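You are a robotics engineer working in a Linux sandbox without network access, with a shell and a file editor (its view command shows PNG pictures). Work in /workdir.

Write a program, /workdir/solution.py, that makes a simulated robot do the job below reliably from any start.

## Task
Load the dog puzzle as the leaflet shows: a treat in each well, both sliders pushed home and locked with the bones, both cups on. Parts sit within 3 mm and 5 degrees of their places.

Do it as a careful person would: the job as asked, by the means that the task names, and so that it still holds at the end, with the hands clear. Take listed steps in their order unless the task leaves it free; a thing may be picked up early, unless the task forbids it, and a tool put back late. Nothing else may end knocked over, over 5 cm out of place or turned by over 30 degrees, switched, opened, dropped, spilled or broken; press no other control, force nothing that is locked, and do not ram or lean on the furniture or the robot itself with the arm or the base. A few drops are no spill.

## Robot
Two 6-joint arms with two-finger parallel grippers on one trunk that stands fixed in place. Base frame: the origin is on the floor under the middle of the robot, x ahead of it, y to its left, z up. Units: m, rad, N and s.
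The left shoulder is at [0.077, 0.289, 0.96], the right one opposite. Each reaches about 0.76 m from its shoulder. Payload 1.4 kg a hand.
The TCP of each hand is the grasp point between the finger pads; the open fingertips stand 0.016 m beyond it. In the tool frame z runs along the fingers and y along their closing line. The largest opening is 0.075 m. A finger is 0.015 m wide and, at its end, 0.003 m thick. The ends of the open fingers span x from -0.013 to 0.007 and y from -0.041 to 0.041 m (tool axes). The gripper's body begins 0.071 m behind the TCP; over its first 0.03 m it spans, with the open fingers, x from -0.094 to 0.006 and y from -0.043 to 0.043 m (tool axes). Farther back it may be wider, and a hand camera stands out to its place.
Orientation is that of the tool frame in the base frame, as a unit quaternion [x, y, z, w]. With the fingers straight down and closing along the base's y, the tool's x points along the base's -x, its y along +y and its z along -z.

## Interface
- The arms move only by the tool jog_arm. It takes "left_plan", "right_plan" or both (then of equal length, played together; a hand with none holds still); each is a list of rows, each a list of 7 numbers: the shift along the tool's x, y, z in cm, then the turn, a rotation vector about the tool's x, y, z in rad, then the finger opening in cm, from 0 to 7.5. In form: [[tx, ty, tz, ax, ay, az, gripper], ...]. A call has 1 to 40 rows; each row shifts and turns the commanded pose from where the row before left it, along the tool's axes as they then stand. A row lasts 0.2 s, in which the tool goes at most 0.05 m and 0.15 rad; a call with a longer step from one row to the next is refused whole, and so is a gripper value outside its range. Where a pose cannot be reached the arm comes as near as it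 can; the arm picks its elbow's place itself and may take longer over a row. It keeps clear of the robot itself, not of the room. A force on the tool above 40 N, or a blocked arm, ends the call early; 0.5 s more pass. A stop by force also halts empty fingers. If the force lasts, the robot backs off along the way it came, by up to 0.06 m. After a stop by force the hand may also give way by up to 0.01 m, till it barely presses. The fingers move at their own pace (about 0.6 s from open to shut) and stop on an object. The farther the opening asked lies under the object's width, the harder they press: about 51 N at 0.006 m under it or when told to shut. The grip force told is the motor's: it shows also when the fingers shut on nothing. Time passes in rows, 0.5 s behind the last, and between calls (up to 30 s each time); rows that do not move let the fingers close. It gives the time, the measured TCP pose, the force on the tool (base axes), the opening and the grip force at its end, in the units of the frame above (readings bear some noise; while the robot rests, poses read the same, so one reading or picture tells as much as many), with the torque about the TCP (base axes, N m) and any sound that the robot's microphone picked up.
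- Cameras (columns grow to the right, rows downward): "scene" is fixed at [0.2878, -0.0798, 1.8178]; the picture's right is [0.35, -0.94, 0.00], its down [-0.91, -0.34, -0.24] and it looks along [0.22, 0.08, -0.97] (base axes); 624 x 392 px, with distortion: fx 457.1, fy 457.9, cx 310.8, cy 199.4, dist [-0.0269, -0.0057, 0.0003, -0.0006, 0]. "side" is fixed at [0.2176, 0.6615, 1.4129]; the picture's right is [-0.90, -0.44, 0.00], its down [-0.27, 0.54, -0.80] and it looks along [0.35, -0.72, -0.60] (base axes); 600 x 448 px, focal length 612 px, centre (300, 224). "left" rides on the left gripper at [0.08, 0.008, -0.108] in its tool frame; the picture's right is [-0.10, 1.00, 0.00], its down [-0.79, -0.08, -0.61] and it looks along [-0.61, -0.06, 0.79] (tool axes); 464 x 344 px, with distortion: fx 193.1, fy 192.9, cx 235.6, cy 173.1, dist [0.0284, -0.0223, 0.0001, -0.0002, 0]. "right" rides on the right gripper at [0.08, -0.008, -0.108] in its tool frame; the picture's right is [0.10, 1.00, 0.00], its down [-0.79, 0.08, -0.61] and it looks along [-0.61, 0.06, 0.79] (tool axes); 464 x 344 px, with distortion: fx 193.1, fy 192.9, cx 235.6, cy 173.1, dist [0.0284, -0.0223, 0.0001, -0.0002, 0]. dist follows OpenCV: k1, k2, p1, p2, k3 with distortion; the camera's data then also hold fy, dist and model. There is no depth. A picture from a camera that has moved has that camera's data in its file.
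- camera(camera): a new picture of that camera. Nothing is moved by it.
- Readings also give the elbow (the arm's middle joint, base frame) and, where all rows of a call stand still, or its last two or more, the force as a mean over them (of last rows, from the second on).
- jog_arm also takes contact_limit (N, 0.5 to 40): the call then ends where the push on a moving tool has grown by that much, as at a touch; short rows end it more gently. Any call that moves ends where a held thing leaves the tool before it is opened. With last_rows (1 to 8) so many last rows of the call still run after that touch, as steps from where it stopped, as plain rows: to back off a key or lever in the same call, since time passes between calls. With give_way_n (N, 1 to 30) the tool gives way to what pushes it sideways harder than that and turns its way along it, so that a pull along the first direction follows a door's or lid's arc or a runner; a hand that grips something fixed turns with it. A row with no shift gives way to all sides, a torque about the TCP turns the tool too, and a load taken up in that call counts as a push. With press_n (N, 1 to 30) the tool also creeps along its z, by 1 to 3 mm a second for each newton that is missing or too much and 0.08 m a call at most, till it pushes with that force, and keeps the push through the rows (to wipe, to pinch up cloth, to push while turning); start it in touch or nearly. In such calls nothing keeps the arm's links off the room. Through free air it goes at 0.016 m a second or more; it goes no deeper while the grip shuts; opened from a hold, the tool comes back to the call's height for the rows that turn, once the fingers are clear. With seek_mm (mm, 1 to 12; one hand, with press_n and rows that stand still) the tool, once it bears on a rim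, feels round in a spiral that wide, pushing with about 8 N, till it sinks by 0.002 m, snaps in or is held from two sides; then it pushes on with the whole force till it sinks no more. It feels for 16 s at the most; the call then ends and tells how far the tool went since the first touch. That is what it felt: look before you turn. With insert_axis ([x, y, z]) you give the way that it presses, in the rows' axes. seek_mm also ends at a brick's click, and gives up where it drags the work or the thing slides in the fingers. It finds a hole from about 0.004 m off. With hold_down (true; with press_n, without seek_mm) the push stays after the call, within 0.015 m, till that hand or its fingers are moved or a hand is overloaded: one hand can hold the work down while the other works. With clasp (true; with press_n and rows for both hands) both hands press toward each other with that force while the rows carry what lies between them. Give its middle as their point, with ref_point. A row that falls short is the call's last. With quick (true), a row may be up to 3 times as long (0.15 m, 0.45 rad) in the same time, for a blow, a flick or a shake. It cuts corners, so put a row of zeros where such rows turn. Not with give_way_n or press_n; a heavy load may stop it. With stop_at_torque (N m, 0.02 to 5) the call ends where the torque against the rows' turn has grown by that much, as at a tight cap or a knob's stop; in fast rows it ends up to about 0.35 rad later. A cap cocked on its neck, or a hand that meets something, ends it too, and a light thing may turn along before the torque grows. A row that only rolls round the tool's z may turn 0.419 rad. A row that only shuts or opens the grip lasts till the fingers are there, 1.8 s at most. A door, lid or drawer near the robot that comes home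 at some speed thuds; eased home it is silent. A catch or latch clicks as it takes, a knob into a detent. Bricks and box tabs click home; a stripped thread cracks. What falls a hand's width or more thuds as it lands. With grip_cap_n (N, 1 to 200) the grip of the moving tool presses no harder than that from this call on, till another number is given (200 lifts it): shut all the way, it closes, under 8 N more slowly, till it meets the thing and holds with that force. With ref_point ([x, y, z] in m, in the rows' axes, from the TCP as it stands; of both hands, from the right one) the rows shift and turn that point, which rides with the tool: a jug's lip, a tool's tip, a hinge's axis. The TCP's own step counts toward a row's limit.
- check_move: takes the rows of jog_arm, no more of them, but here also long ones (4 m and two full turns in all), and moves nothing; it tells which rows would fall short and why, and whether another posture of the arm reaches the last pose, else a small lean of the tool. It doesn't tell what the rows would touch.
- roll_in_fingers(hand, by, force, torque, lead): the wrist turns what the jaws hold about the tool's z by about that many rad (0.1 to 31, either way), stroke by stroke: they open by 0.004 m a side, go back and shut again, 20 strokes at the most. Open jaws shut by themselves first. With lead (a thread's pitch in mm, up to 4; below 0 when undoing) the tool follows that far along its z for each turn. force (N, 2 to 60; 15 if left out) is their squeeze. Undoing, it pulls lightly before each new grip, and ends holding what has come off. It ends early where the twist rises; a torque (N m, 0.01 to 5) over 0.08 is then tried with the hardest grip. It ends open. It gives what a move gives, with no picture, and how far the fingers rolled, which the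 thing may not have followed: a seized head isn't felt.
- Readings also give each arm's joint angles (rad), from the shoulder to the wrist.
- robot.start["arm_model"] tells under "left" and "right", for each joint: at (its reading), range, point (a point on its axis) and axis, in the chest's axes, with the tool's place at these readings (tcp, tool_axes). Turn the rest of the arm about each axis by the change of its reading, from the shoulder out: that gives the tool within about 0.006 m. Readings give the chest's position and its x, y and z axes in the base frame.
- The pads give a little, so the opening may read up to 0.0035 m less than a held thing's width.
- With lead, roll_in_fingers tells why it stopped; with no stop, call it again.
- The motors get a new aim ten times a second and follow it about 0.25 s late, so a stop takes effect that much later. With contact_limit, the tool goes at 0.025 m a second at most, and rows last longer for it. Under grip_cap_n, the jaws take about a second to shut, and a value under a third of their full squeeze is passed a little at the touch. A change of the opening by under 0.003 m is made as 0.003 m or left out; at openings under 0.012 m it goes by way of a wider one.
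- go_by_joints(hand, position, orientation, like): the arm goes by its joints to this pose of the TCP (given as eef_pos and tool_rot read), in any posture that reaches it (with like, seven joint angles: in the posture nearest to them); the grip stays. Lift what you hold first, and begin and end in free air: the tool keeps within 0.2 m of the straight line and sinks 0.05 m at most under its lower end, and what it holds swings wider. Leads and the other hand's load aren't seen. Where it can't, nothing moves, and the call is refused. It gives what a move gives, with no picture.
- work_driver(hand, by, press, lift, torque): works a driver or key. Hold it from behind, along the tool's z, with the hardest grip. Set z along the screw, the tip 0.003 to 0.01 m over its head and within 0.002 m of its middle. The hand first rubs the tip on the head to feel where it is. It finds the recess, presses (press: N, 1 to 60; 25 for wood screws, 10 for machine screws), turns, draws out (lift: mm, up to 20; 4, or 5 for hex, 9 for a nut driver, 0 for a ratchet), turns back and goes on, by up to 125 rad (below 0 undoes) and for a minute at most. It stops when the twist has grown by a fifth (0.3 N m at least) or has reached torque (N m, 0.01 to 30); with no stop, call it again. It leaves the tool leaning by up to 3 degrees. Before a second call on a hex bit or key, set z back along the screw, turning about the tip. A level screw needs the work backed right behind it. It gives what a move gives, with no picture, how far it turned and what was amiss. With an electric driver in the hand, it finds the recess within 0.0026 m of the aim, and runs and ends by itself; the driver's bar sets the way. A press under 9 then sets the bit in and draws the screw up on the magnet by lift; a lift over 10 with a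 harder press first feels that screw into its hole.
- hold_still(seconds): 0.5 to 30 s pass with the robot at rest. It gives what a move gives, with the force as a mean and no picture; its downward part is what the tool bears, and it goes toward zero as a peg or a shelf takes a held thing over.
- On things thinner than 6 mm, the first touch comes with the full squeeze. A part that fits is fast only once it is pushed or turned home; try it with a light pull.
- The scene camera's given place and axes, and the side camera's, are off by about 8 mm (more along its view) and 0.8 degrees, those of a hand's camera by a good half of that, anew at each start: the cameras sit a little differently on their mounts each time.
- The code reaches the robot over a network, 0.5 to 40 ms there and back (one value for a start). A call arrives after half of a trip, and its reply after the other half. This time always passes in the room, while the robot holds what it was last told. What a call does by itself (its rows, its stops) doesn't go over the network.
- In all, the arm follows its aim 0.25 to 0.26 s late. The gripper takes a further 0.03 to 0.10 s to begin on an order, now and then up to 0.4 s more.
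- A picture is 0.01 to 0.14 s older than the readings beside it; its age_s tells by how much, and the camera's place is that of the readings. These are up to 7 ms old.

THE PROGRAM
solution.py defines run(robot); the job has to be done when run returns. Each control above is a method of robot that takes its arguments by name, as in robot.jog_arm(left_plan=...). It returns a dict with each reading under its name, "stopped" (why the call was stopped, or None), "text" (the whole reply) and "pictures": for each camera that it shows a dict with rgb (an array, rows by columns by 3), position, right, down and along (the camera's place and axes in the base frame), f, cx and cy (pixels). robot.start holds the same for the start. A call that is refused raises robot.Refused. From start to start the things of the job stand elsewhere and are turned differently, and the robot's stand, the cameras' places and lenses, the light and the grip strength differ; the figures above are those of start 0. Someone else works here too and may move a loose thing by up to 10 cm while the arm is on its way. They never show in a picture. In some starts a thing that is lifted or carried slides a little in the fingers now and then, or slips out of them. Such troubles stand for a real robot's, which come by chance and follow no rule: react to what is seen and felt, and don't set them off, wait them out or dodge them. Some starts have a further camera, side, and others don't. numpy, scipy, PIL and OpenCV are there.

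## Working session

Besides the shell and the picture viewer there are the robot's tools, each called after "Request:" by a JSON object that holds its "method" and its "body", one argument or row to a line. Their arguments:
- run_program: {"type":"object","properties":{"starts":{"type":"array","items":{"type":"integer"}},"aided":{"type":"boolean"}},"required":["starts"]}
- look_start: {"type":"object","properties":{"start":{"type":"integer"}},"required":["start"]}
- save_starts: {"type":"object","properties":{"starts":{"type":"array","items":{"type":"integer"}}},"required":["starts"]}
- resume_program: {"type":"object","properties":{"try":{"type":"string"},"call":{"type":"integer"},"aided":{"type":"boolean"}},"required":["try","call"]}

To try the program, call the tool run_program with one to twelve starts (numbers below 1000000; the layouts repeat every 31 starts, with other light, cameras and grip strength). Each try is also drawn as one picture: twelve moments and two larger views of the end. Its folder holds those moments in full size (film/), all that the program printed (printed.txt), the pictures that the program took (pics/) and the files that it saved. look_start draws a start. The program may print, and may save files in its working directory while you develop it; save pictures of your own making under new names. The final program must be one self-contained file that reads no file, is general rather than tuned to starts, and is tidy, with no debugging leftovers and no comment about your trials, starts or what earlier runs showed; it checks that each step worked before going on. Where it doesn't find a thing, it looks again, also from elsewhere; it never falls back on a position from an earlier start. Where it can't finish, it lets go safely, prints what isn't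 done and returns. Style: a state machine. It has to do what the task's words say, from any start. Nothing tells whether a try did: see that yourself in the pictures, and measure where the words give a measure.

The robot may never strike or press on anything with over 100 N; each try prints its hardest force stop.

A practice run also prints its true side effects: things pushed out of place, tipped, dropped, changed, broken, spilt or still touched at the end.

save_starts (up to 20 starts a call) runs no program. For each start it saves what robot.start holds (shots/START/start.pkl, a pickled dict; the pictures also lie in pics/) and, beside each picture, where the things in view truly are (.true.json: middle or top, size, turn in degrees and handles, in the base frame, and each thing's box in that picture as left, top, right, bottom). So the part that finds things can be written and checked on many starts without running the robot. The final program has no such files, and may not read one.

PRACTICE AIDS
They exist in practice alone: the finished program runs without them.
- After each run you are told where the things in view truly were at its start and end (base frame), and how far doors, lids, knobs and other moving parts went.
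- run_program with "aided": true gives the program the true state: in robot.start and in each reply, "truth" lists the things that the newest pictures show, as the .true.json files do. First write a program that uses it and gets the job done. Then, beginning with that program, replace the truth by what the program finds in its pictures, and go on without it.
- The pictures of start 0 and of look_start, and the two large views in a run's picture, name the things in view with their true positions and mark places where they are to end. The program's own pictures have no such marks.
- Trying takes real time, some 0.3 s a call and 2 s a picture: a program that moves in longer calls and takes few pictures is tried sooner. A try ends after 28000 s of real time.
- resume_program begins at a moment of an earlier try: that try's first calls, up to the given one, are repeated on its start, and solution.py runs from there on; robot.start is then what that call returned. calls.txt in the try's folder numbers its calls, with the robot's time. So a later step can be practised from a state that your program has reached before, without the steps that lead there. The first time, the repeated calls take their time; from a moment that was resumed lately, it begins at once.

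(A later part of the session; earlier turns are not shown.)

```bash
cd /workdir; ls runs/004_start8 runs/004_start8/pics | head -30; cut -c1-220 runs/004_start8/printed.txt; head -5 runs/004_start8/calls.txt
```

```text
runs/004_start8:
calls.txt
film
film.png
log.pkl
pics
printed.txt
solution.py

runs/004_start8/pics:
000_left.json
000_left.png
000_right.json
000_right.png
000_scene.json
000_scene.png
000_side.json
000_side.png
007_scene.json
007_scene.png
008_side.json
008_side.png
011_left.json
011_left.png
013_left.json
013_left.png
016_left.json
016_left.png
018_left.json
018_left.png
0.8 left zero cmd [0.2661 0.0681 0.9684] err mm [0. 0. 0.] deg [0. 0. 0.] F [0.4, -0.7, -0.6] op 0.0751 0.1 None []
1.5 left zero cmd [0.2661 0.0681 0.9684] err mm [0. 0. 0.] deg [0. 0. 0.] F [0.8, 0.1, 0.2] op 0.0751 0.1 None []
2.2 left zero cmd [0.2661 0.0681 0.9684] err mm [0. 0. 0.] deg [0. 0. 0.] F [-0.1, -0.6, -1.3] op 0.0751 0.1 None []
clock: 2.2
left_eef_pos: [0.2661, 0.0681, 0.9684]
left_tool_rot: [0.001, 1.0, -0.002, 0.005]
left_force: [-0.1, -0.6, -1.3]
left_mean force: [-0.01, -0.26, 0.23]
left_moment: [0.0, -0.03, 0.01]
left_opening: 0.0751
left_gripper_force: 0.1
left_joint angles: [0.75, 0.257, 0.0, 1.58, 1.297, 1.576, 0.749]
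left_elbow: [0.124, 0.2409, 1.2149]
right_eef_pos: [0.3192, -0.235, 0.9683]
right_tool_rot: [0.001, 1.0, 0.005, 0.007]
right_force: [-1.2, -0.4, -1.2]
right_mean force: [0.05, 0.06, -0.02]
right_moment: [0.02, -0.02, 0.03]
right_opening: 0.0751
right_gripper_force: 0.1
right_joint angles: [0.206, 0.131, 0.0, 1.731, 1.265, 1.564, 0.208]
right_elbow: [0.113, -0.2889, 1.222]
left joints allow a turn about the tool's z of: [2.967, -1.222]
chest position: [-0.0001, -0.0001, 0.9598]
chest axes: [[1.0, 0.0, 0.0], [0.0, 1.0, 0.0], [0.0, 0.0, 1.0]]
dict_keys(['stopped', 'text', 'clock', 'left_eef_pos', 'left_tool_rot', 'left_force', 'left_mean force', 'left_moment', 'left_opening', 'left_gripper_force', 'left_joint angles', 'left_elbow', 'right_eef_pos', 'right_too
5.4 left  cmd [0.28 0.45 0.95] err mm [0.9 1.1 2.5] deg [0.1 0.  0.1] F [-2.9, -2.5, -1.6] op 0.0751 0.0 None []
7.5 right  cmd [ 0.28 -0.45  0.95] err mm [-3.2  4.1 -1.1] deg [-0.1  0.1 -0.2] F [-0.5, 1.4, -1.4] op 0.0751 0.1 None []
taken dict_keys(['stopped', 'text', 'taken', 'truth', 'pictures'])
10.0 left  cmd [0.3 0.2 0.8] err mm [-1.3  0.2  5.5] deg [0.  0.2 0. ] F [0.0, 0.2, 1.4] op 0.0751 0.1 None []
10.7 left  cmd [0.3 0.2 0.8] err mm [-1.3  0.   5.5] deg [0.  0.3 0. ] F [-0.5, 0.9, 0.3] op 0.0751 0.1 None []
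11.7 left  cmd [0.3 0.2 0.8] err mm [-0.5 -0.1  5. ] deg [0.  0.3 0. ] F [-0.1, 0.7, -0.2] op 0.05 0.0 None []
12.6 left  cmd [0.3 0.2 0.8] err mm [-0.3 -0.1  4.7] deg [-0.1  0.2  0. ] F [1.2, 0.4, -0.8] op 0.03 0.1 None []
13.5 left  cmd [0.3 0.2 0.8] err mm [-0.1 -0.1  4.8] deg [-0.1  0.2  0. ] F [0.1, -0.6, 0.0] op 0.0151 0.1 None []
14.4 left  cmd [0.3 0.2 0.8] err mm [ 0.  -0.1  4.8] deg [-0.1  0.2  0. ] F [-0.4, 0.8, -0.9] op 0.0 44.1 None []
16.6 left  cmd [0.47  0.136 0.92 ] err mm [-0.6  1.1 -0.7] deg [-0.3 -0.3  0. ] F [-7.9, 3.5, -2.3] op 0.0751 0.0 None []
17.8 left  cmd [0.5   0.136 0.86 ] err mm [ 2.3 -3.  -1.1] deg [-0.5 -0.7  0.2] F [-6.1, 2.5, -0.4] op 0.0751 0.1 None []
18.7 left  cmd [0.52  0.136 0.82 ] err mm [ 0.8 -2.1  1.2] deg [-0.2  0.1  0.1] F [6.6, -2.2, 0.2] op 0.0751 0.0 None []
19.8 left  cmd [0.52 0.21 0.81] err mm [2.7 1.5 2.8] deg [ 0.3 -0.7  0.1] F [3.2, -0.8, -0.5] op 0.0751 0.0 None []
21.3 left  cmd [0.52 0.06 0.81] err mm [-0.6 -0.3  3.6] deg [-0.3 -0.2  0.1] F [-7.3, 3.8, 1.0] op 0.0751 0.0 None []
23.2 left  cmd [0.43 0.22 0.81] err mm [-3.8 -0.5 -1. ] deg [ 0.3  0.8 -0.3] F [-2.9, 0.6, -0.1] op 0.0751 0.1 None []
25.0 left  cmd [0.43 0.05 0.81] err mm [-3.6 -2.1  1.6] deg [-0.2 -0.3  0.2] F [-5.9, 4.4, 0.2] op 0.0751 0.0 None []
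27.4 left  cmd [0.5  0.05 0.82] err mm [-0.4 -2.3  2.4] deg [ 0.3 -0.6 -0.1] F [-7.7, 5.0, 0.5] op 0.0751 0.0 None []
32.8 left  cmd [0.5  0.21 0.82] err mm [-2.1  0.1 -3.7] deg [ 0.3  0.9 -0.6] F [-0.1, 1.0, -1.2] op 0.0751 0.0 None []
35.1 left  cmd [0.47  0.136 0.88 ] err mm [ 31.   38.  -38.2] deg [ -0.2 -14.2  66.6] F [1.3, 0.5, -0.4] op 0.0751 0.0 None []
37.0 left  cmd [0.43  0.136 0.88 ] err mm [ 39.7   7.4 -43.4] deg [  3.  -11.1  66.2] F [5.6, -0.8, -0.6] op 0.0751 0.1 None []
39.1 left  cmd [0.5   0.136 0.83 ] err mm [  2.3  76.  -29.4] deg [  2.6 -11.2  66.3] F [2.3, -2.1, 0.6] op 0.0751 0.1 None []
40.5 left  cmd [0.58  0.136 0.88 ] err mm [-56.4 140.2 -18.1] deg [  3.  -10.7  66. ] F [0.7, -0.5, -1.4] op 0.0751 0.1 None []
42.2 left  cmd [0.47  0.136 0.83 ] err mm [ 21.5  48.8 -32.3] deg [  2.7 -11.8  66.1] F [-2.0, 0.5, 2.0] op 0.0751 0.0 None []
42.9 left small cmd [0.471 0.136 0.83 ] err mm [ 21.   50.9 -32. ] deg [  2.8 -11.8  66.2] F [-2.9, 1.1, 0.2] op 0.0751 0.0 None []
43.6 left small cmd [0.472 0.136 0.83 ] err mm [ 20.1  50.8 -32. ] deg [  2.8 -11.9  66.2] F [-0.9, 0.7, 0.4] op 0.0751 0.1 None []
44.3 left small cmd [0.473 0.136 0.83 ] err mm [ 19.9  50.9 -31.5] deg [  2.8 -11.9  66.2] F [-0.5, -0.7, 0.2] op 0.0751 0.1 None []
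45.0 left small cmd [0.474 0.136 0.83 ] err mm [ 19.2  51.7 -30.8] deg [  2.8 -11.9  66.3] F [3.5, -1.4, 0.6] op 0.0751 0.1 None []
45.7 left small cmd [0.475 0.136 0.83 ] err mm [ 18.1  54.2 -31. ] deg [  2.9 -11.8  66.3] F [-0.3, -0.4, 0.0] op 0.0751 0.0 None []
46.4 left small cmd [0.476 0.136 0.83 ] err mm [ 17.1  54.6 -30.9] deg [  2.9 -11.8  66.3] F [-1.4, 0.5, 0.4] op 0.0751 0.1 None []
47.1 left small cmd [0.477 0.136 0.83 ] err mm [ 16.6  55.7 -31.1] deg [  2.9 -11.8  66.3] F [-0.7, -0.3, -0.7] op 0.0751 0.0 None []
47.9 left small cmd [0.478 0.136 0.83 ] err mm [ 16.   55.8 -31.1] deg [  2.9 -11.8  66.3] F [-3.6, 1.3, -0.1] op 0.0751 0.0 None []
48.6 left small cmd [0.477 0.136 0.83 ] err mm [ 17.   55.3 -30.9] deg [  2.9 -11.8  66.3] F [-3.9, 1.1, 0.6] op 0.0751 0.0 None []
49.3 left small cmd [0.476 0.136 0.83 ] err mm [ 17.4  54.1 -31.1] deg [  2.9 -11.8  66.1] F [-4.8, 0.5, 1.2] op 0.0751 0.1 None []
50.0 left small cmd [0.475 0.136 0.83 ] err mm [ 19.1  54.4 -30.4] deg [  2.8 -11.8  66.2] F [-0.3, -0.5, -0.1] op 0.0751 0.0 None []
50.7 left small cmd [0.474 0.136 0.83 ] err mm [ 20.   53.3 -30.1] deg [  2.8 -11.8  66.1] F [3.3, 0.7, -0.1] op 0.0751 0.1 None []
51.4 left small cmd [0.473 0.136 0.83 ] err mm [ 20.5  53.5 -31.2] deg [  2.9 -11.8  66.2] F [-2.8, -0.3, 0.9] op 0.0751 0.0 None []
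52.1 left small cmd [0.472 0.136 0.83 ] err mm [ 20.9  52.  -31.2] deg [  2.9 -11.8  66.1] F [-0.3, 0.2, 0.3] op 0.0751 0.0 None []
52.8 left small cmd [0.471 0.136 0.83 ] err mm [ 19.9  51.7 -32.8] deg [  3.2 -11.5  66.2] F [0.7, 0.3, -0.1] op 0.0751 0.1 None []
53.5 left small cmd [0.47  0.136 0.83 ] err mm [ 20.6  50.7 -32.4] deg [  3.2 -11.5  66.2] F [1.1, -0.2, -0.3] op 0.0751 0.0 None []
54.3 left small cmd [0.47  0.137 0.83 ] err mm [ 20.6  49.8 -32.4] deg [  3.2 -11.5  66.2] F [0.8, -0.8, -0.4] op 0.0751 0.1 None []
55.0 left small cmd [0.47  0.138 0.83 ] err mm [ 18.5  49.  -34.7] deg [  3.3 -11.4  66.1] F [4.2, -0.6, -0.8] op 0.0751 0.1 None []
55.7 left small cmd [0.47  0.139 0.83 ] err mm [ 18.3  48.2 -35.1] deg [  3.3 -11.3  66.1] F [1.1, 0.0, -0.3] op 0.0751 0.0 None []
56.4 left small cmd [0.47 0.14 0.83] err mm [ 17.  48. -36.] deg [  3.5 -11.   66.2] F [0.9, 1.3, 0.9] op 0.0751 0.0 None []
57.2 left small cmd [0.47  0.141 0.83 ] err mm [ 16.5  46.5 -35.6] deg [  3.4 -11.2  66.1] F [4.9, -1.6, -0.9] op 0.0751 0.0 None []
57.9 left small cmd [0.47  0.142 0.83 ] err mm [ 14.4  46.6 -36.3] deg [  3.6 -11.   66.2] F [2.9, -0.2, -0.1] op 0.0751 0.0 None []
58.6 left small cmd [0.47  0.143 0.83 ] err mm [ 13.2  45.8 -36.6] deg [  3.6 -11.   66.2] F [1.5, -0.5, -0.2] op 0.0751 0.0 None []
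59.4 left small cmd [0.47  0.144 0.83 ] err mm [ 12.   45.5 -35.8] deg [  3.5 -11.   66.2] F [5.2, -0.7, -0.8] op 0.0751 0.0 None []
60.2 left small cmd [0.47  0.143 0.83 ] err mm [ 12.2  45.4 -36. ] deg [  3.5 -11.1  66.1] F [-3.1, 2.0, -0.6] op 0.0751 0.1 None []
60.9 left small cmd [0.47  0.142 0.83 ] err mm [ 15.2  45.8 -34. ] deg [  3.2 -11.5  66.2] F [-3.1, 0.7, 0.1] op 0.0751 0.0 None []
61.6 left small cmd [0.47  0.141 0.83 ] err mm [ 15.4  46.8 -33.8] deg [  3.2 -11.5  66.2] F [-0.5, 1.1, 0.1] op 0.0751 0.1 None []
62.3 left small cmd [0.47 0.14 0.83] err mm [ 17.5  47.6 -32.1] deg [  2.9 -11.7  66.2] F [-1.1, 0.8, 0.4] op 0.0751 0.0 None []
63.0 left small cmd [0.47  0.139 0.83 ] err mm [ 19.   48.4 -31.5] deg [  2.8 -11.7  66.2] F [-3.5, 0.9, -0.1] op 0.0751 0.0 None []
63.7 left small cmd [0.47  0.138 0.83 ] err mm [ 19.3  48.7 -31.8] deg [  2.8 -11.8  66.2] F [-1.3, 1.1, -0.4] op 0.0751 0.1 None []
64.4 left small cmd [0.47  0.137 0.83 ] err mm [ 21.3  50.8 -31. ] deg [  2.8 -11.7  66.3] F [-4.7, 1.5, 0.1] op 0.0751 0.0 None []
65.1 left small cmd [0.47  0.136 0.83 ] err mm [ 21.8  49.5 -30.5] deg [  2.9 -11.8  66.2] F [-3.0, 0.2, -0.7] op 0.0751 0.2 None []
65.8 left small cmd [0.47  0.136 0.831] err mm [ 22.9  49.9 -30.9] deg [  2.8 -11.9  66.2] F [-1.4, 0.7, 0.3] op 0.0751 0.2 None []
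66.6 left small cmd [0.47  0.136 0.832] err mm [ 22.9  49.9 -31.8] deg [  2.8 -11.9  66.2] F [-1.9, 0.7, 0.9] op 0.0751 0.1 None []
67.3 left small cmd [0.47  0.136 0.833] err mm [ 22.5  49.4 -32.5] deg [  2.8 -11.8  66.2] F [-0.2, -0.4, 0.2] op 0.0751 0.0 None []
68.0 left small cmd [0.47  0.136 0.834] err mm [ 22.1  49.8 -33.6] deg [  2.9 -11.7  66.2] F [0.5, -0.5, 0.1] op 0.0751 0.1 None []
68.7 left small cmd [0.47  0.136 0.835] err mm [ 22.1  49.8 -34.7] deg [  2.9 -11.7  66.2] F [0.4, 0.4, 0.0] op 0.0751 0.1 None []
69.4 left small cmd [0.47  0.136 0.836] err mm [ 21.   50.  -35.4] deg [  3.  -11.5  66.2] F [-1.0, -0.1, -1.0] op 0.0751 0.1 None []
70.1 left small cmd [0.47  0.136 0.837] err mm [ 20.4  50.1 -36.4] deg [  3.3 -11.4  66.2] F [-0.1, 0.3, -0.4] op 0.0751 0.0 None []
70.8 left small cmd [0.47  0.136 0.838] err mm [ 19.9  49.9 -37.4] deg [  3.3 -11.3  66.1] F [-3.9, 1.5, -0.3] op 0.0751 0.0 None []
71.5 left small cmd [0.47  0.136 0.837] err mm [ 19.7  48.8 -36.6] deg [  3.2 -11.3  66.1] F [0.3, 0.5, -0.3] op 0.0751 0.0 None []
72.2 left small cmd [0.47  0.136 0.836] err mm [ 19.7  49.2 -35.5] deg [  3.2 -11.3  66.2] F [-1.0, 0.3, 0.4] op 0.0751 0.0 None []
73.0 left small cmd [0.47  0.136 0.835] err mm [ 19.8  49.3 -34.5] deg [  3.2 -11.3  66.2] F [-0.2, -1.0, -0.7] op 0.0751 0.1 None []
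73.7 left small cmd [0.47  0.136 0.834] err mm [ 19.8  49.1 -33.7] deg [  3.2 -11.3  66.2] F [0.6, -0.4, 0.5] op 0.0751 0.0 None []
74.4 left small cmd [0.47  0.136 0.833] err mm [ 19.8  49.3 -32.7] deg [  3.2 -11.3  66.2] F [0.3, -0.2, 0.2] op 0.0751 0.1 None []
75.1 left small cmd [0.47  0.136 0.832] err mm [ 20.2  49.6 -32.1] deg [  3.  -11.4  66.2] F [-0.1, 0.6, 0.4] op 0.0751 0.0 None []
75.8 left small cmd [0.47  0.136 0.831] err mm [ 20.4  49.5 -31.1] deg [  3.  -11.4  66.2] F [-0.2, -0.8, -0.5] op 0.0751 0.0 None []
76.5 left small cmd [0.47  0.136 0.83 ] err mm [ 20.8  49.3 -30.5] deg [  3.  -11.5  66.2] F [0.2, -0.2, 0.9] op 0.0751 0.1 None []
78.6 left  cmd [0.28 0.45 0.95] err mm [   0.6 -298.6 -117.9] deg [  3.8 -10.3  51. ] F [2.3, -1.6, -1.1] op 0.0751 0.0 None []
81.5 right  cmd [ 0.47 -0.18  0.88] err mm [-0.8 -0.7  0.8] deg [ 0.3 -0.3 -0.2] F [-7.6, -2.0, -0.8] op 0.0751 0.0 None []
82.9 right  cmd [ 0.431 -0.154  0.8  ] err mm [-0.5 -1.9 -3.6] deg [0.  0.9 0.1] F [4.4, 0.2, 0.0] op 0.0751 0.2 None []
84.0 right  cmd [ 0.499 -0.112  0.81 ] err mm [2.8 0.1 4.8] deg [ 0.6 -0.7  0. ] F [-7.8, -3.2, -0.1] op 0.0751 0.0 None []
85.1 right  cmd [ 0.487 -0.18   0.815] err mm [-0.1  0.1  0.5] deg [ 0.1  0.3 -0.1] F [6.0, 1.4, -0.2] op 0.0751 0.1 None []
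87.8 right  cmd [ 0.487 -0.18   0.815] err mm [-2.4 -0.9 -2.2] deg [-0.   0.4 -0.4] F [6.4, 2.1, -0.7] op 0.0751 0.1 None []
90.7 right  cmd [ 0.562 -0.249  0.82 ] err mm [-0.9  0.9  2. ] deg [0.4 0.1 0.3] F [-9.4, -1.1, -1.5] op 0.0751 0.1 None []
92.2 right  cmd [ 0.643 -0.158  0.82 ] err mm [4.4 1.7 8.4] deg [ 0.5 -1.5 -0.4] F [-5.0, -1.2, -0.6] op 0.0751 0.0 None []
94.7 right  cmd [0.43 0.05 0.83] err mm [-0.6 -2.2  0.2] deg [ 0.1  0.1 -0. ] F [-4.4, -3.4, -0.7] op 0.0751 0.1 None []
95.8 right  cmd [0.5  0.08 0.83] err mm [-1.7 -3.4 -2.3] deg [-0.2  0.3 -0.4] F [-3.6, -2.9, -0.7] op 0.0751 0.0 None []
{'stopped': None, 'text': 'right hand would fall short: row 1 (row 1: the arm is stretched; short by 0.234 m and 0.0 rad; no clear posture reaches the last pose from here)', 'right hand would fall short': 'row 1 (row 1: 
1 0.8 s jog_arm
2 1.5 s jog_arm
3 2.2 s jog_arm
4 5.4 s jog_arm
5 7.5 s jog_arm
```

View /workdir/runs/004_start8/film.png

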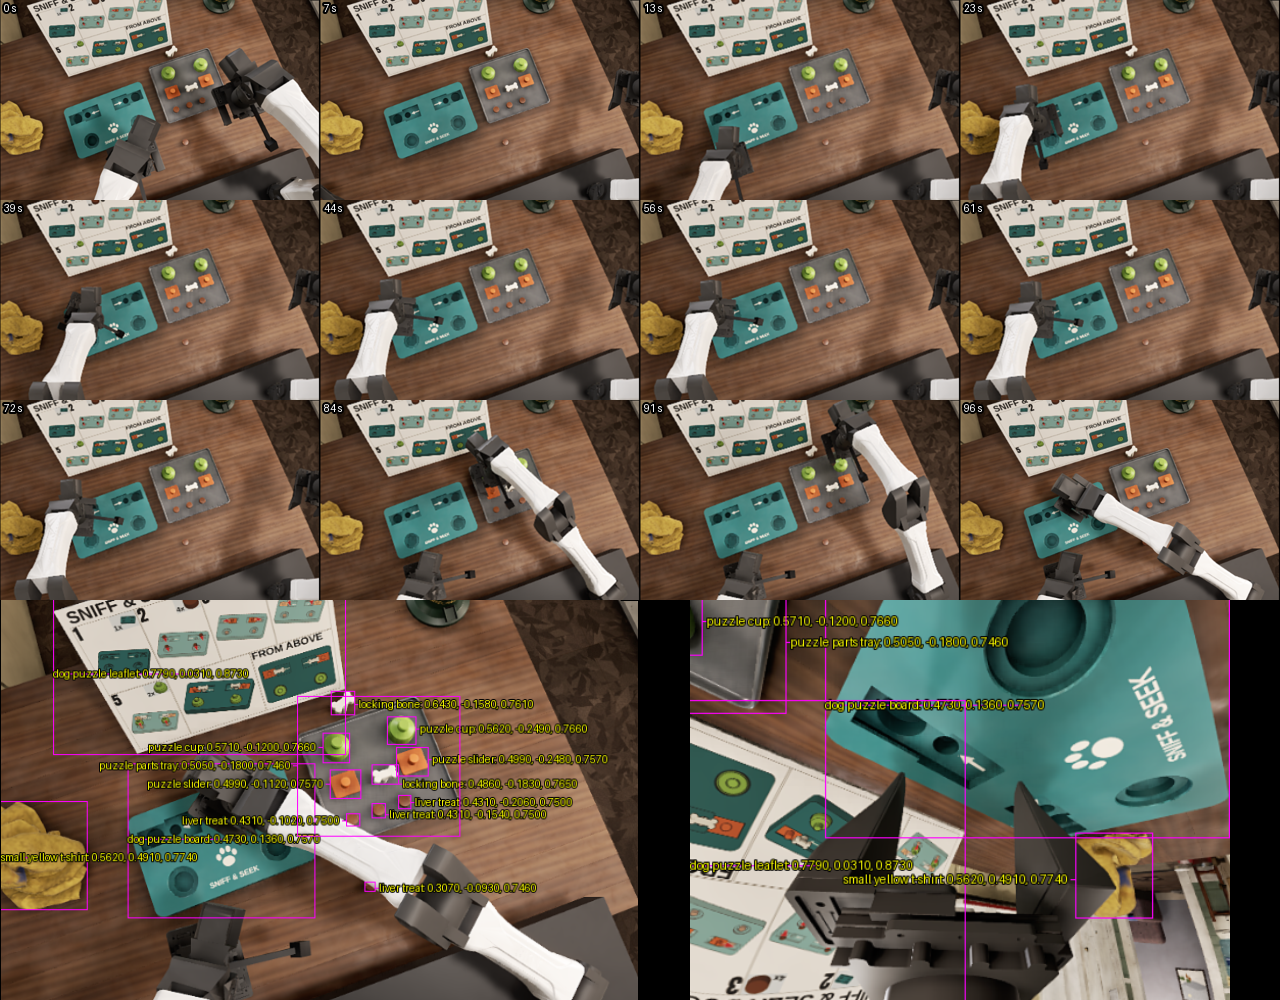

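```bash
cd /workdir; python3 -c "
import pickle,cv2,numpy as np
L=pickle.load(open('runs/004_start8/log.pkl','rb'))
base=set(L[1][2].keys())
for i,(t,c,o) in enumerate(L):
    if t.startswith('move'):
        ex={k:o[k] for k in o if k not in base}
        if ex or abs(o['clock']-35.1)<.1 or abs(o['clock']-32.8)<.1: print(i,t,o['clock'],ex,o['left_joint angles'])
P=[(t,list(o['pictures'].values())[0]) for t,c,o in L if t.startswith('pic')]
print([t for t,p in P])
ims=[p['rgb'][...,::-1] for t,p in P if 'scene' not in t and 'side' not in t]
def mont(ims,n,name,k=1.3):
    while len(ims)%n: ims=ims+[ims[0]*0]
    cv2.imwrite(name,cv2.resize(np.vstack([np.hstack(ims[i:i+n]) for i in range(0,len(ims),n)]),None,fx=k,fy=k,interpolation=cv2.INTER_CUBIC))
mont([ims[i] for i in (0,2,4,5,6,7,8,10,12)],3,'v/a.png')
mont(ims[18:],3,'v/b.png')
"
```

```text
5 move right  7.5 {"right joints allow a turn about the tool's z of": [2.094, -2.094]} [-0.597, 0.155, 0.0, 1.766, 1.218, 1.574, 0.002]
35 move left  32.8 {} [0.106, 0.843, 0.0, 1.288, 1.028, 1.574, 1.396]
37 move left  35.1 {'left hand out of reach, approached as far as the arm can': 'row 9 (row 9: joint 4 at its end (1 is at the shoulder); short by 0.006 m and 0.122 rad)'} [0.223, 1.164, 0.0, 0.593, 1.468, 1.569, 0.599]
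94 move left  78.6 {'left hand out of reach, approached as far as the arm can': 'row 8 (row 8: joint 6 at its end (1 is at the shoulder); short by 0.021 m and 0.035 rad)'} [0.56, 0.045, 0.0, 2.393, 0.667, 1.752, 2.051]
95 move right  81.5 {"right joints allow a turn about the tool's z of": [1.745, -2.269]} [0.562, 0.045, 0.0, 2.393, 0.665, 1.754, 2.049]
97 move right  82.9 {"right joints allow a turn about the tool's z of": [1.745, -2.443]} [0.562, 0.045, 0.0, 2.393, 0.665, 1.754, 2.051]
99 move right  84.0 {"right joints allow a turn about the tool's z of": [1.571, -2.443]} [0.562, 0.045, 0.0, 2.393, 0.665, 1.754, 2.051]
101 move right  85.1 {"right joints allow a turn about the tool's z of": [1.745, -2.269]} [0.562, 0.045, 0.0, 2.393, 0.665, 1.754, 2.051]
103 move right  87.8 {"right joints allow a turn about the tool's z of": [2.967, -1.222]} [0.562, 0.045, 0.0, 2.393, 0.665, 1.754, 2.051]
105 move right  90.7 {"right joints allow a turn about the tool's z of": [1.92, -2.094]} [0.562, 0.045, 0.0, 2.393, 0.665, 1.754, 2.051]
107 move right  92.2 {"right joints allow a turn about the tool's z of": [2.094, -2.094]} [0.562, 0.045, 0.0, 2.393, 0.665, 1.754, 2.051]
109 move right  94.7 {"right joints allow a turn about the tool's z of": [1.92, -2.094]} [0.562, 0.045, 0.0, 2.393, 0.665, 1.754, 2.051]
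111 move right  95.8 {"right joints allow a turn about the tool's z of": [2.094, -2.094]} [0.562, 0.045, 0.0, 2.393, 0.665, 1.754, 2.051]
['pic scene ', 'pic side ', 'pic left fingers', 'pic left fingers', 'pic left fingers', 'pic left fingers', 'pic left fingers', 'pic left board', 'pic left board', 'pic left board', 'pic left board', 'pic left board', 'pic left board', 'pic left board', 'pic left board', 'pic left board', 'pic left board', 'pic left board', 'pic left board', 'pic left board', 'pic right parts', 'pic right parts', 'pic right parts', 'pic right parts', 'pic right parts', 'pic right parts', 'pic right parts', 'pic right parts', 'pic right parts']
```

View /workdir/v/a.png

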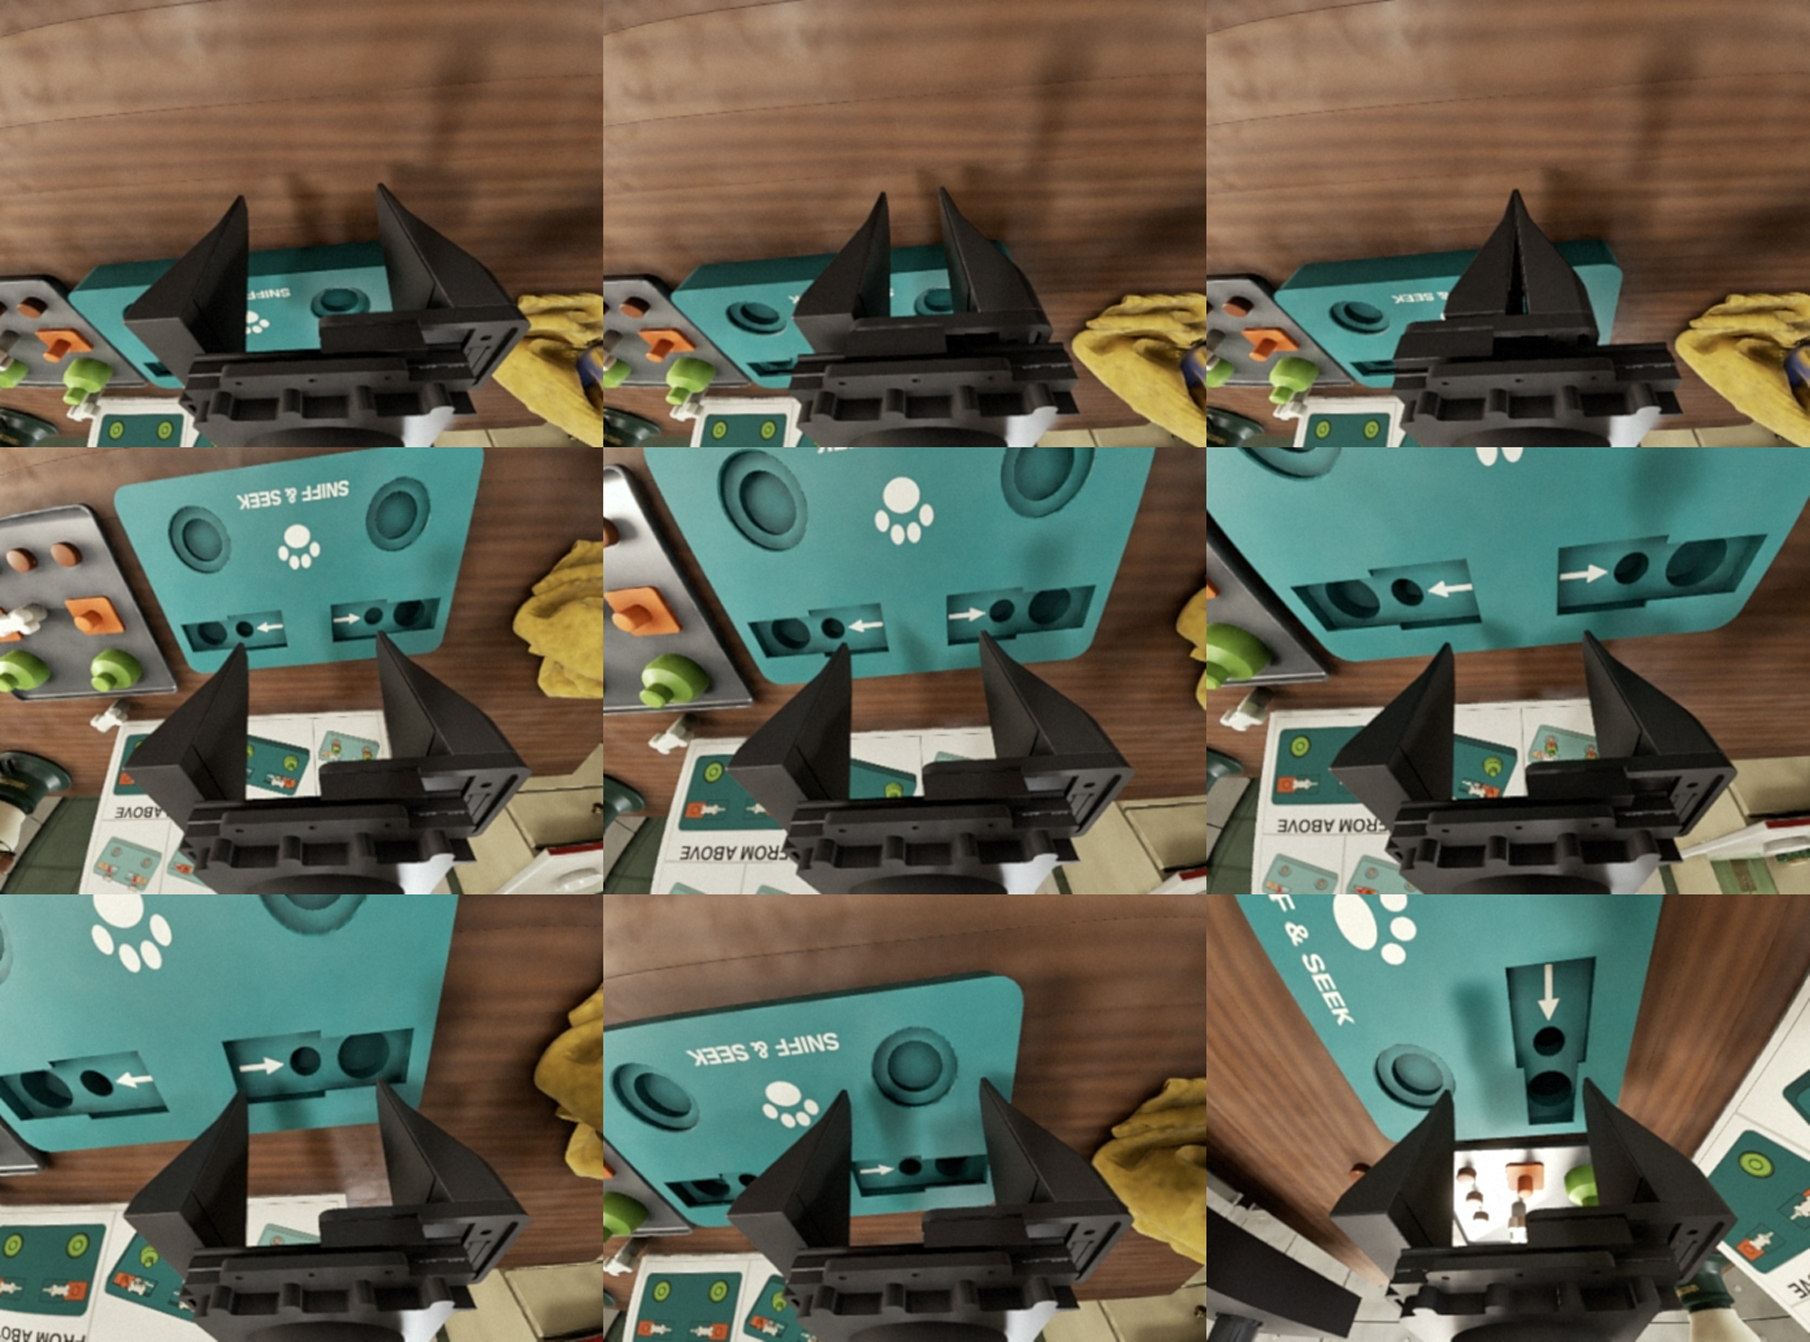

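View /workdir/v/b.png

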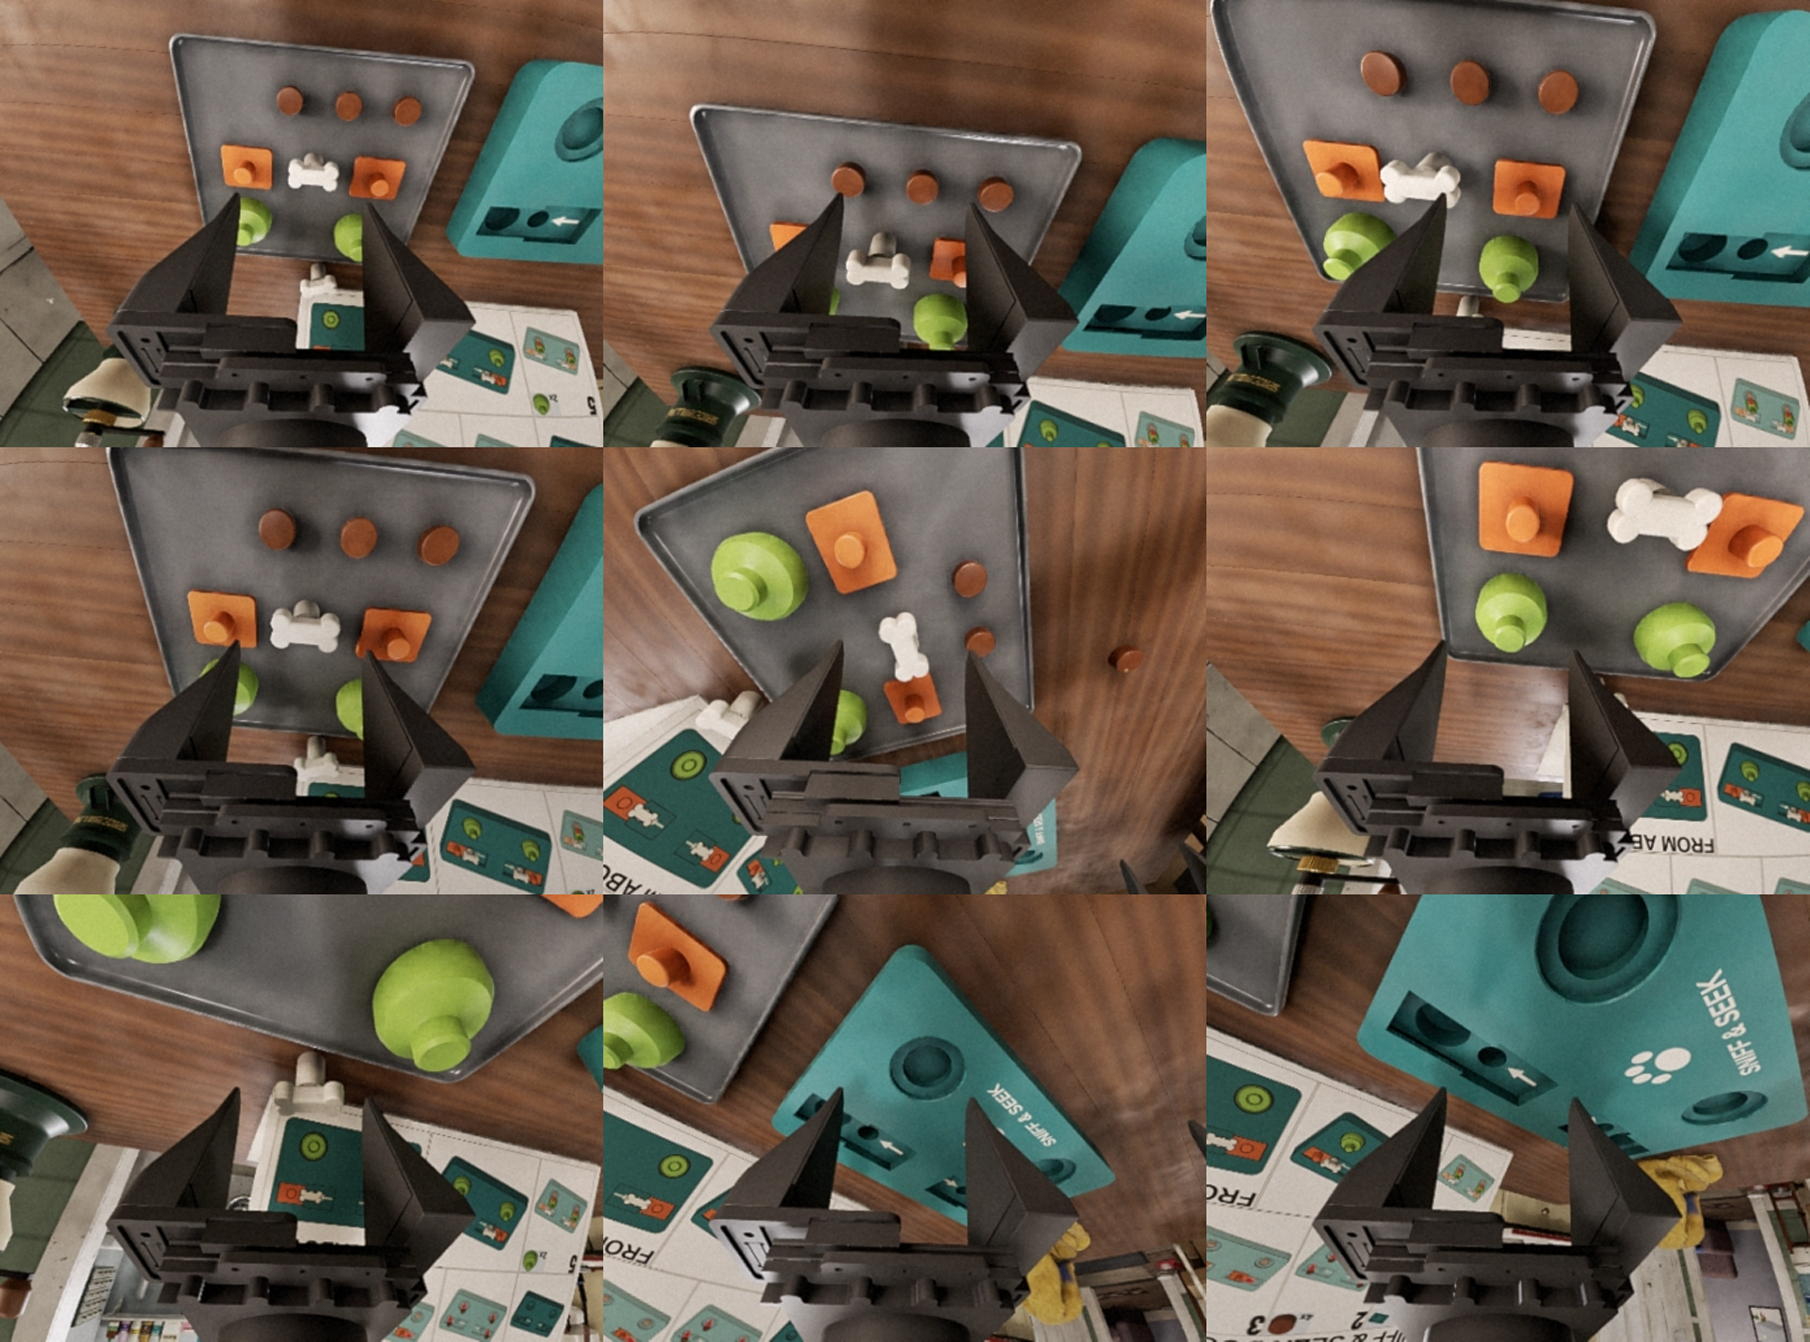

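```bash
cd /workdir
cat > dev/vis.py <<'E'
import numpy as np, cv2, pickle
from scipy.spatial.transform import Rotation as Rot
from scipy.optimize import least_squares
from scipy import ndimage as ni
def pose(R,p):
    T=np.eye(4); T[:3,:3]=R; T[:3,3]=p; return T
def rv(v): return cv2.Rodrigues(np.array(v,float))[0]
def logR(R): return Rot.from_matrix(R).as_rotvec()
inv=np.linalg.inv
def camT(p):
    R=np.c_[p['right'],p['down'],p['along']]; u,_,v=np.linalg.svd(R); return pose(u@v,p['position'])
def projc(p,Q):
    x=Q[...,0]/Q[...,2]; y=Q[...,1]/Q[...,2]
    k1,k2,p1,p2,k3=p.get('dist',np.zeros(5)); r=np.minimum(x*x+y*y,2.8); s=1+k1*r+k2*r*r+k3*r**3
    return np.stack([(x*s+2*p1*x*y+p2*(r+2*x*x))*p['f']+p['cx'],(y*s+p1*(r+2*y*y)+2*p2*x*y)*p.get('fy',p['f'])+p['cy']],-1)
def ap(T,P): return P@T[:3,:3].T+T[:3,3]
def pics(run):
    L=pickle.load(open(run+'/log.pkl','rb')); out=[]; last=None
    for t,c,o in L:
        if t.startswith('pic'):
            n=list(o['pictures'])[0]; p=dict(o['pictures'][n]); p['name']=n; p['tag']=t; p['state']=last; p['cmd']=c; p['truth']=o.get('truth'); out.append(p)
        else: last=o
    return out
def mont(ims,n,name,k=1.):
    ims=[i[...,::-1] if i.ndim==3 else np.dstack([i]*3) for i in ims]
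    h=max(i.shape[0] for i in ims); w=max(i.shape[1] for i in ims)
    ims=[np.pad(i,((0,h-i.shape[0]),(0,w-i.shape[1]),(0,0))) for i in ims]
    while len(ims)%n: ims=ims+[ims[0]*0]
    cv2.imwrite(name,cv2.resize(np.vstack([np.hstack(ims[i:i+n]) for i in range(0,len(ims),n)]),None,fx=k,fy=k,interpolation=cv2.INTER_CUBIC if k>=1 else cv2.INTER_AREA))
E
cat > dev/a1.py <<'E'
from vis import *
P=pics('../runs/004_start8')
B=pose(rv([0,0,np.radians(-88)]),[.473,.136,.774])
out=[]
for i in (7,):
    p=P[i]; C=inv(camT(p))@B
    im=p['rgb'].astype(float); m=((im[...,1]+im[...,2])/2-im[...,0]>20).astype(np.uint8)
    c=max(cv2.findContours(m,cv2.RETR_EXTERNAL,cv2.CHAIN_APPROX_NONE)[0],key=cv2.contourArea)[:,0].astype(float)
    c=c[c[:,1]>2]
    K=np.array([[p['f'],0,p['cx']],[0,p['fy'],p['cy']],[0,0,1]])
    r=np.c_[cv2.undistortPoints(c[:,None],K,p['dist'])[:,0],np.ones(len(c))]
    def T(x): return pose(rv(x[:3]),x[3:])@C
    def f(x):
        I=inv(T(x)); d=r@I[:3,:3].T; q=I[:3,3]-d*I[2,3]/d[:,2:]
        a=np.abs(q[:,:2])-[.1475-.014,.0935-.014]
        return (np.linalg.norm(np.maximum(a,0),axis=1)+np.minimum(a.max(1),0)-.014)*1000
    s=least_squares(f,np.zeros(6),loss='soft_l1'); print(s.x,np.degrees(s.x[:3]),np.abs(s.fun).mean())
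    g=np.stack(np.meshgrid(np.arange(-750,750)/5000,-np.arange(-500,500)/5000,[0]),-1)[:,:,0]
    uv=projc(p,ap(T(s.x),g)).astype(np.float32)
    o=cv2.remap(p['rgb'],uv[...,0],uv[...,1],cv2.INTER_CUBIC)
    for x in range(0,1500,50):
        for y in range(0,1000,50): cv2.circle(o,(x,y),2 if (x-750)%250 or (y-500)%250 else 4,(255,0,0),-1)
    out.append(o)
mont(out,1,'../v/a.png')
E
cd dev; python3 a1.py
```

```text
[-0.01912863 -0.01733656  0.01152476 -0.00132356 -0.00302899 -0.0042106 ] [-1.09599004 -0.99331152  0.66031988] 2.8819003218909187
```

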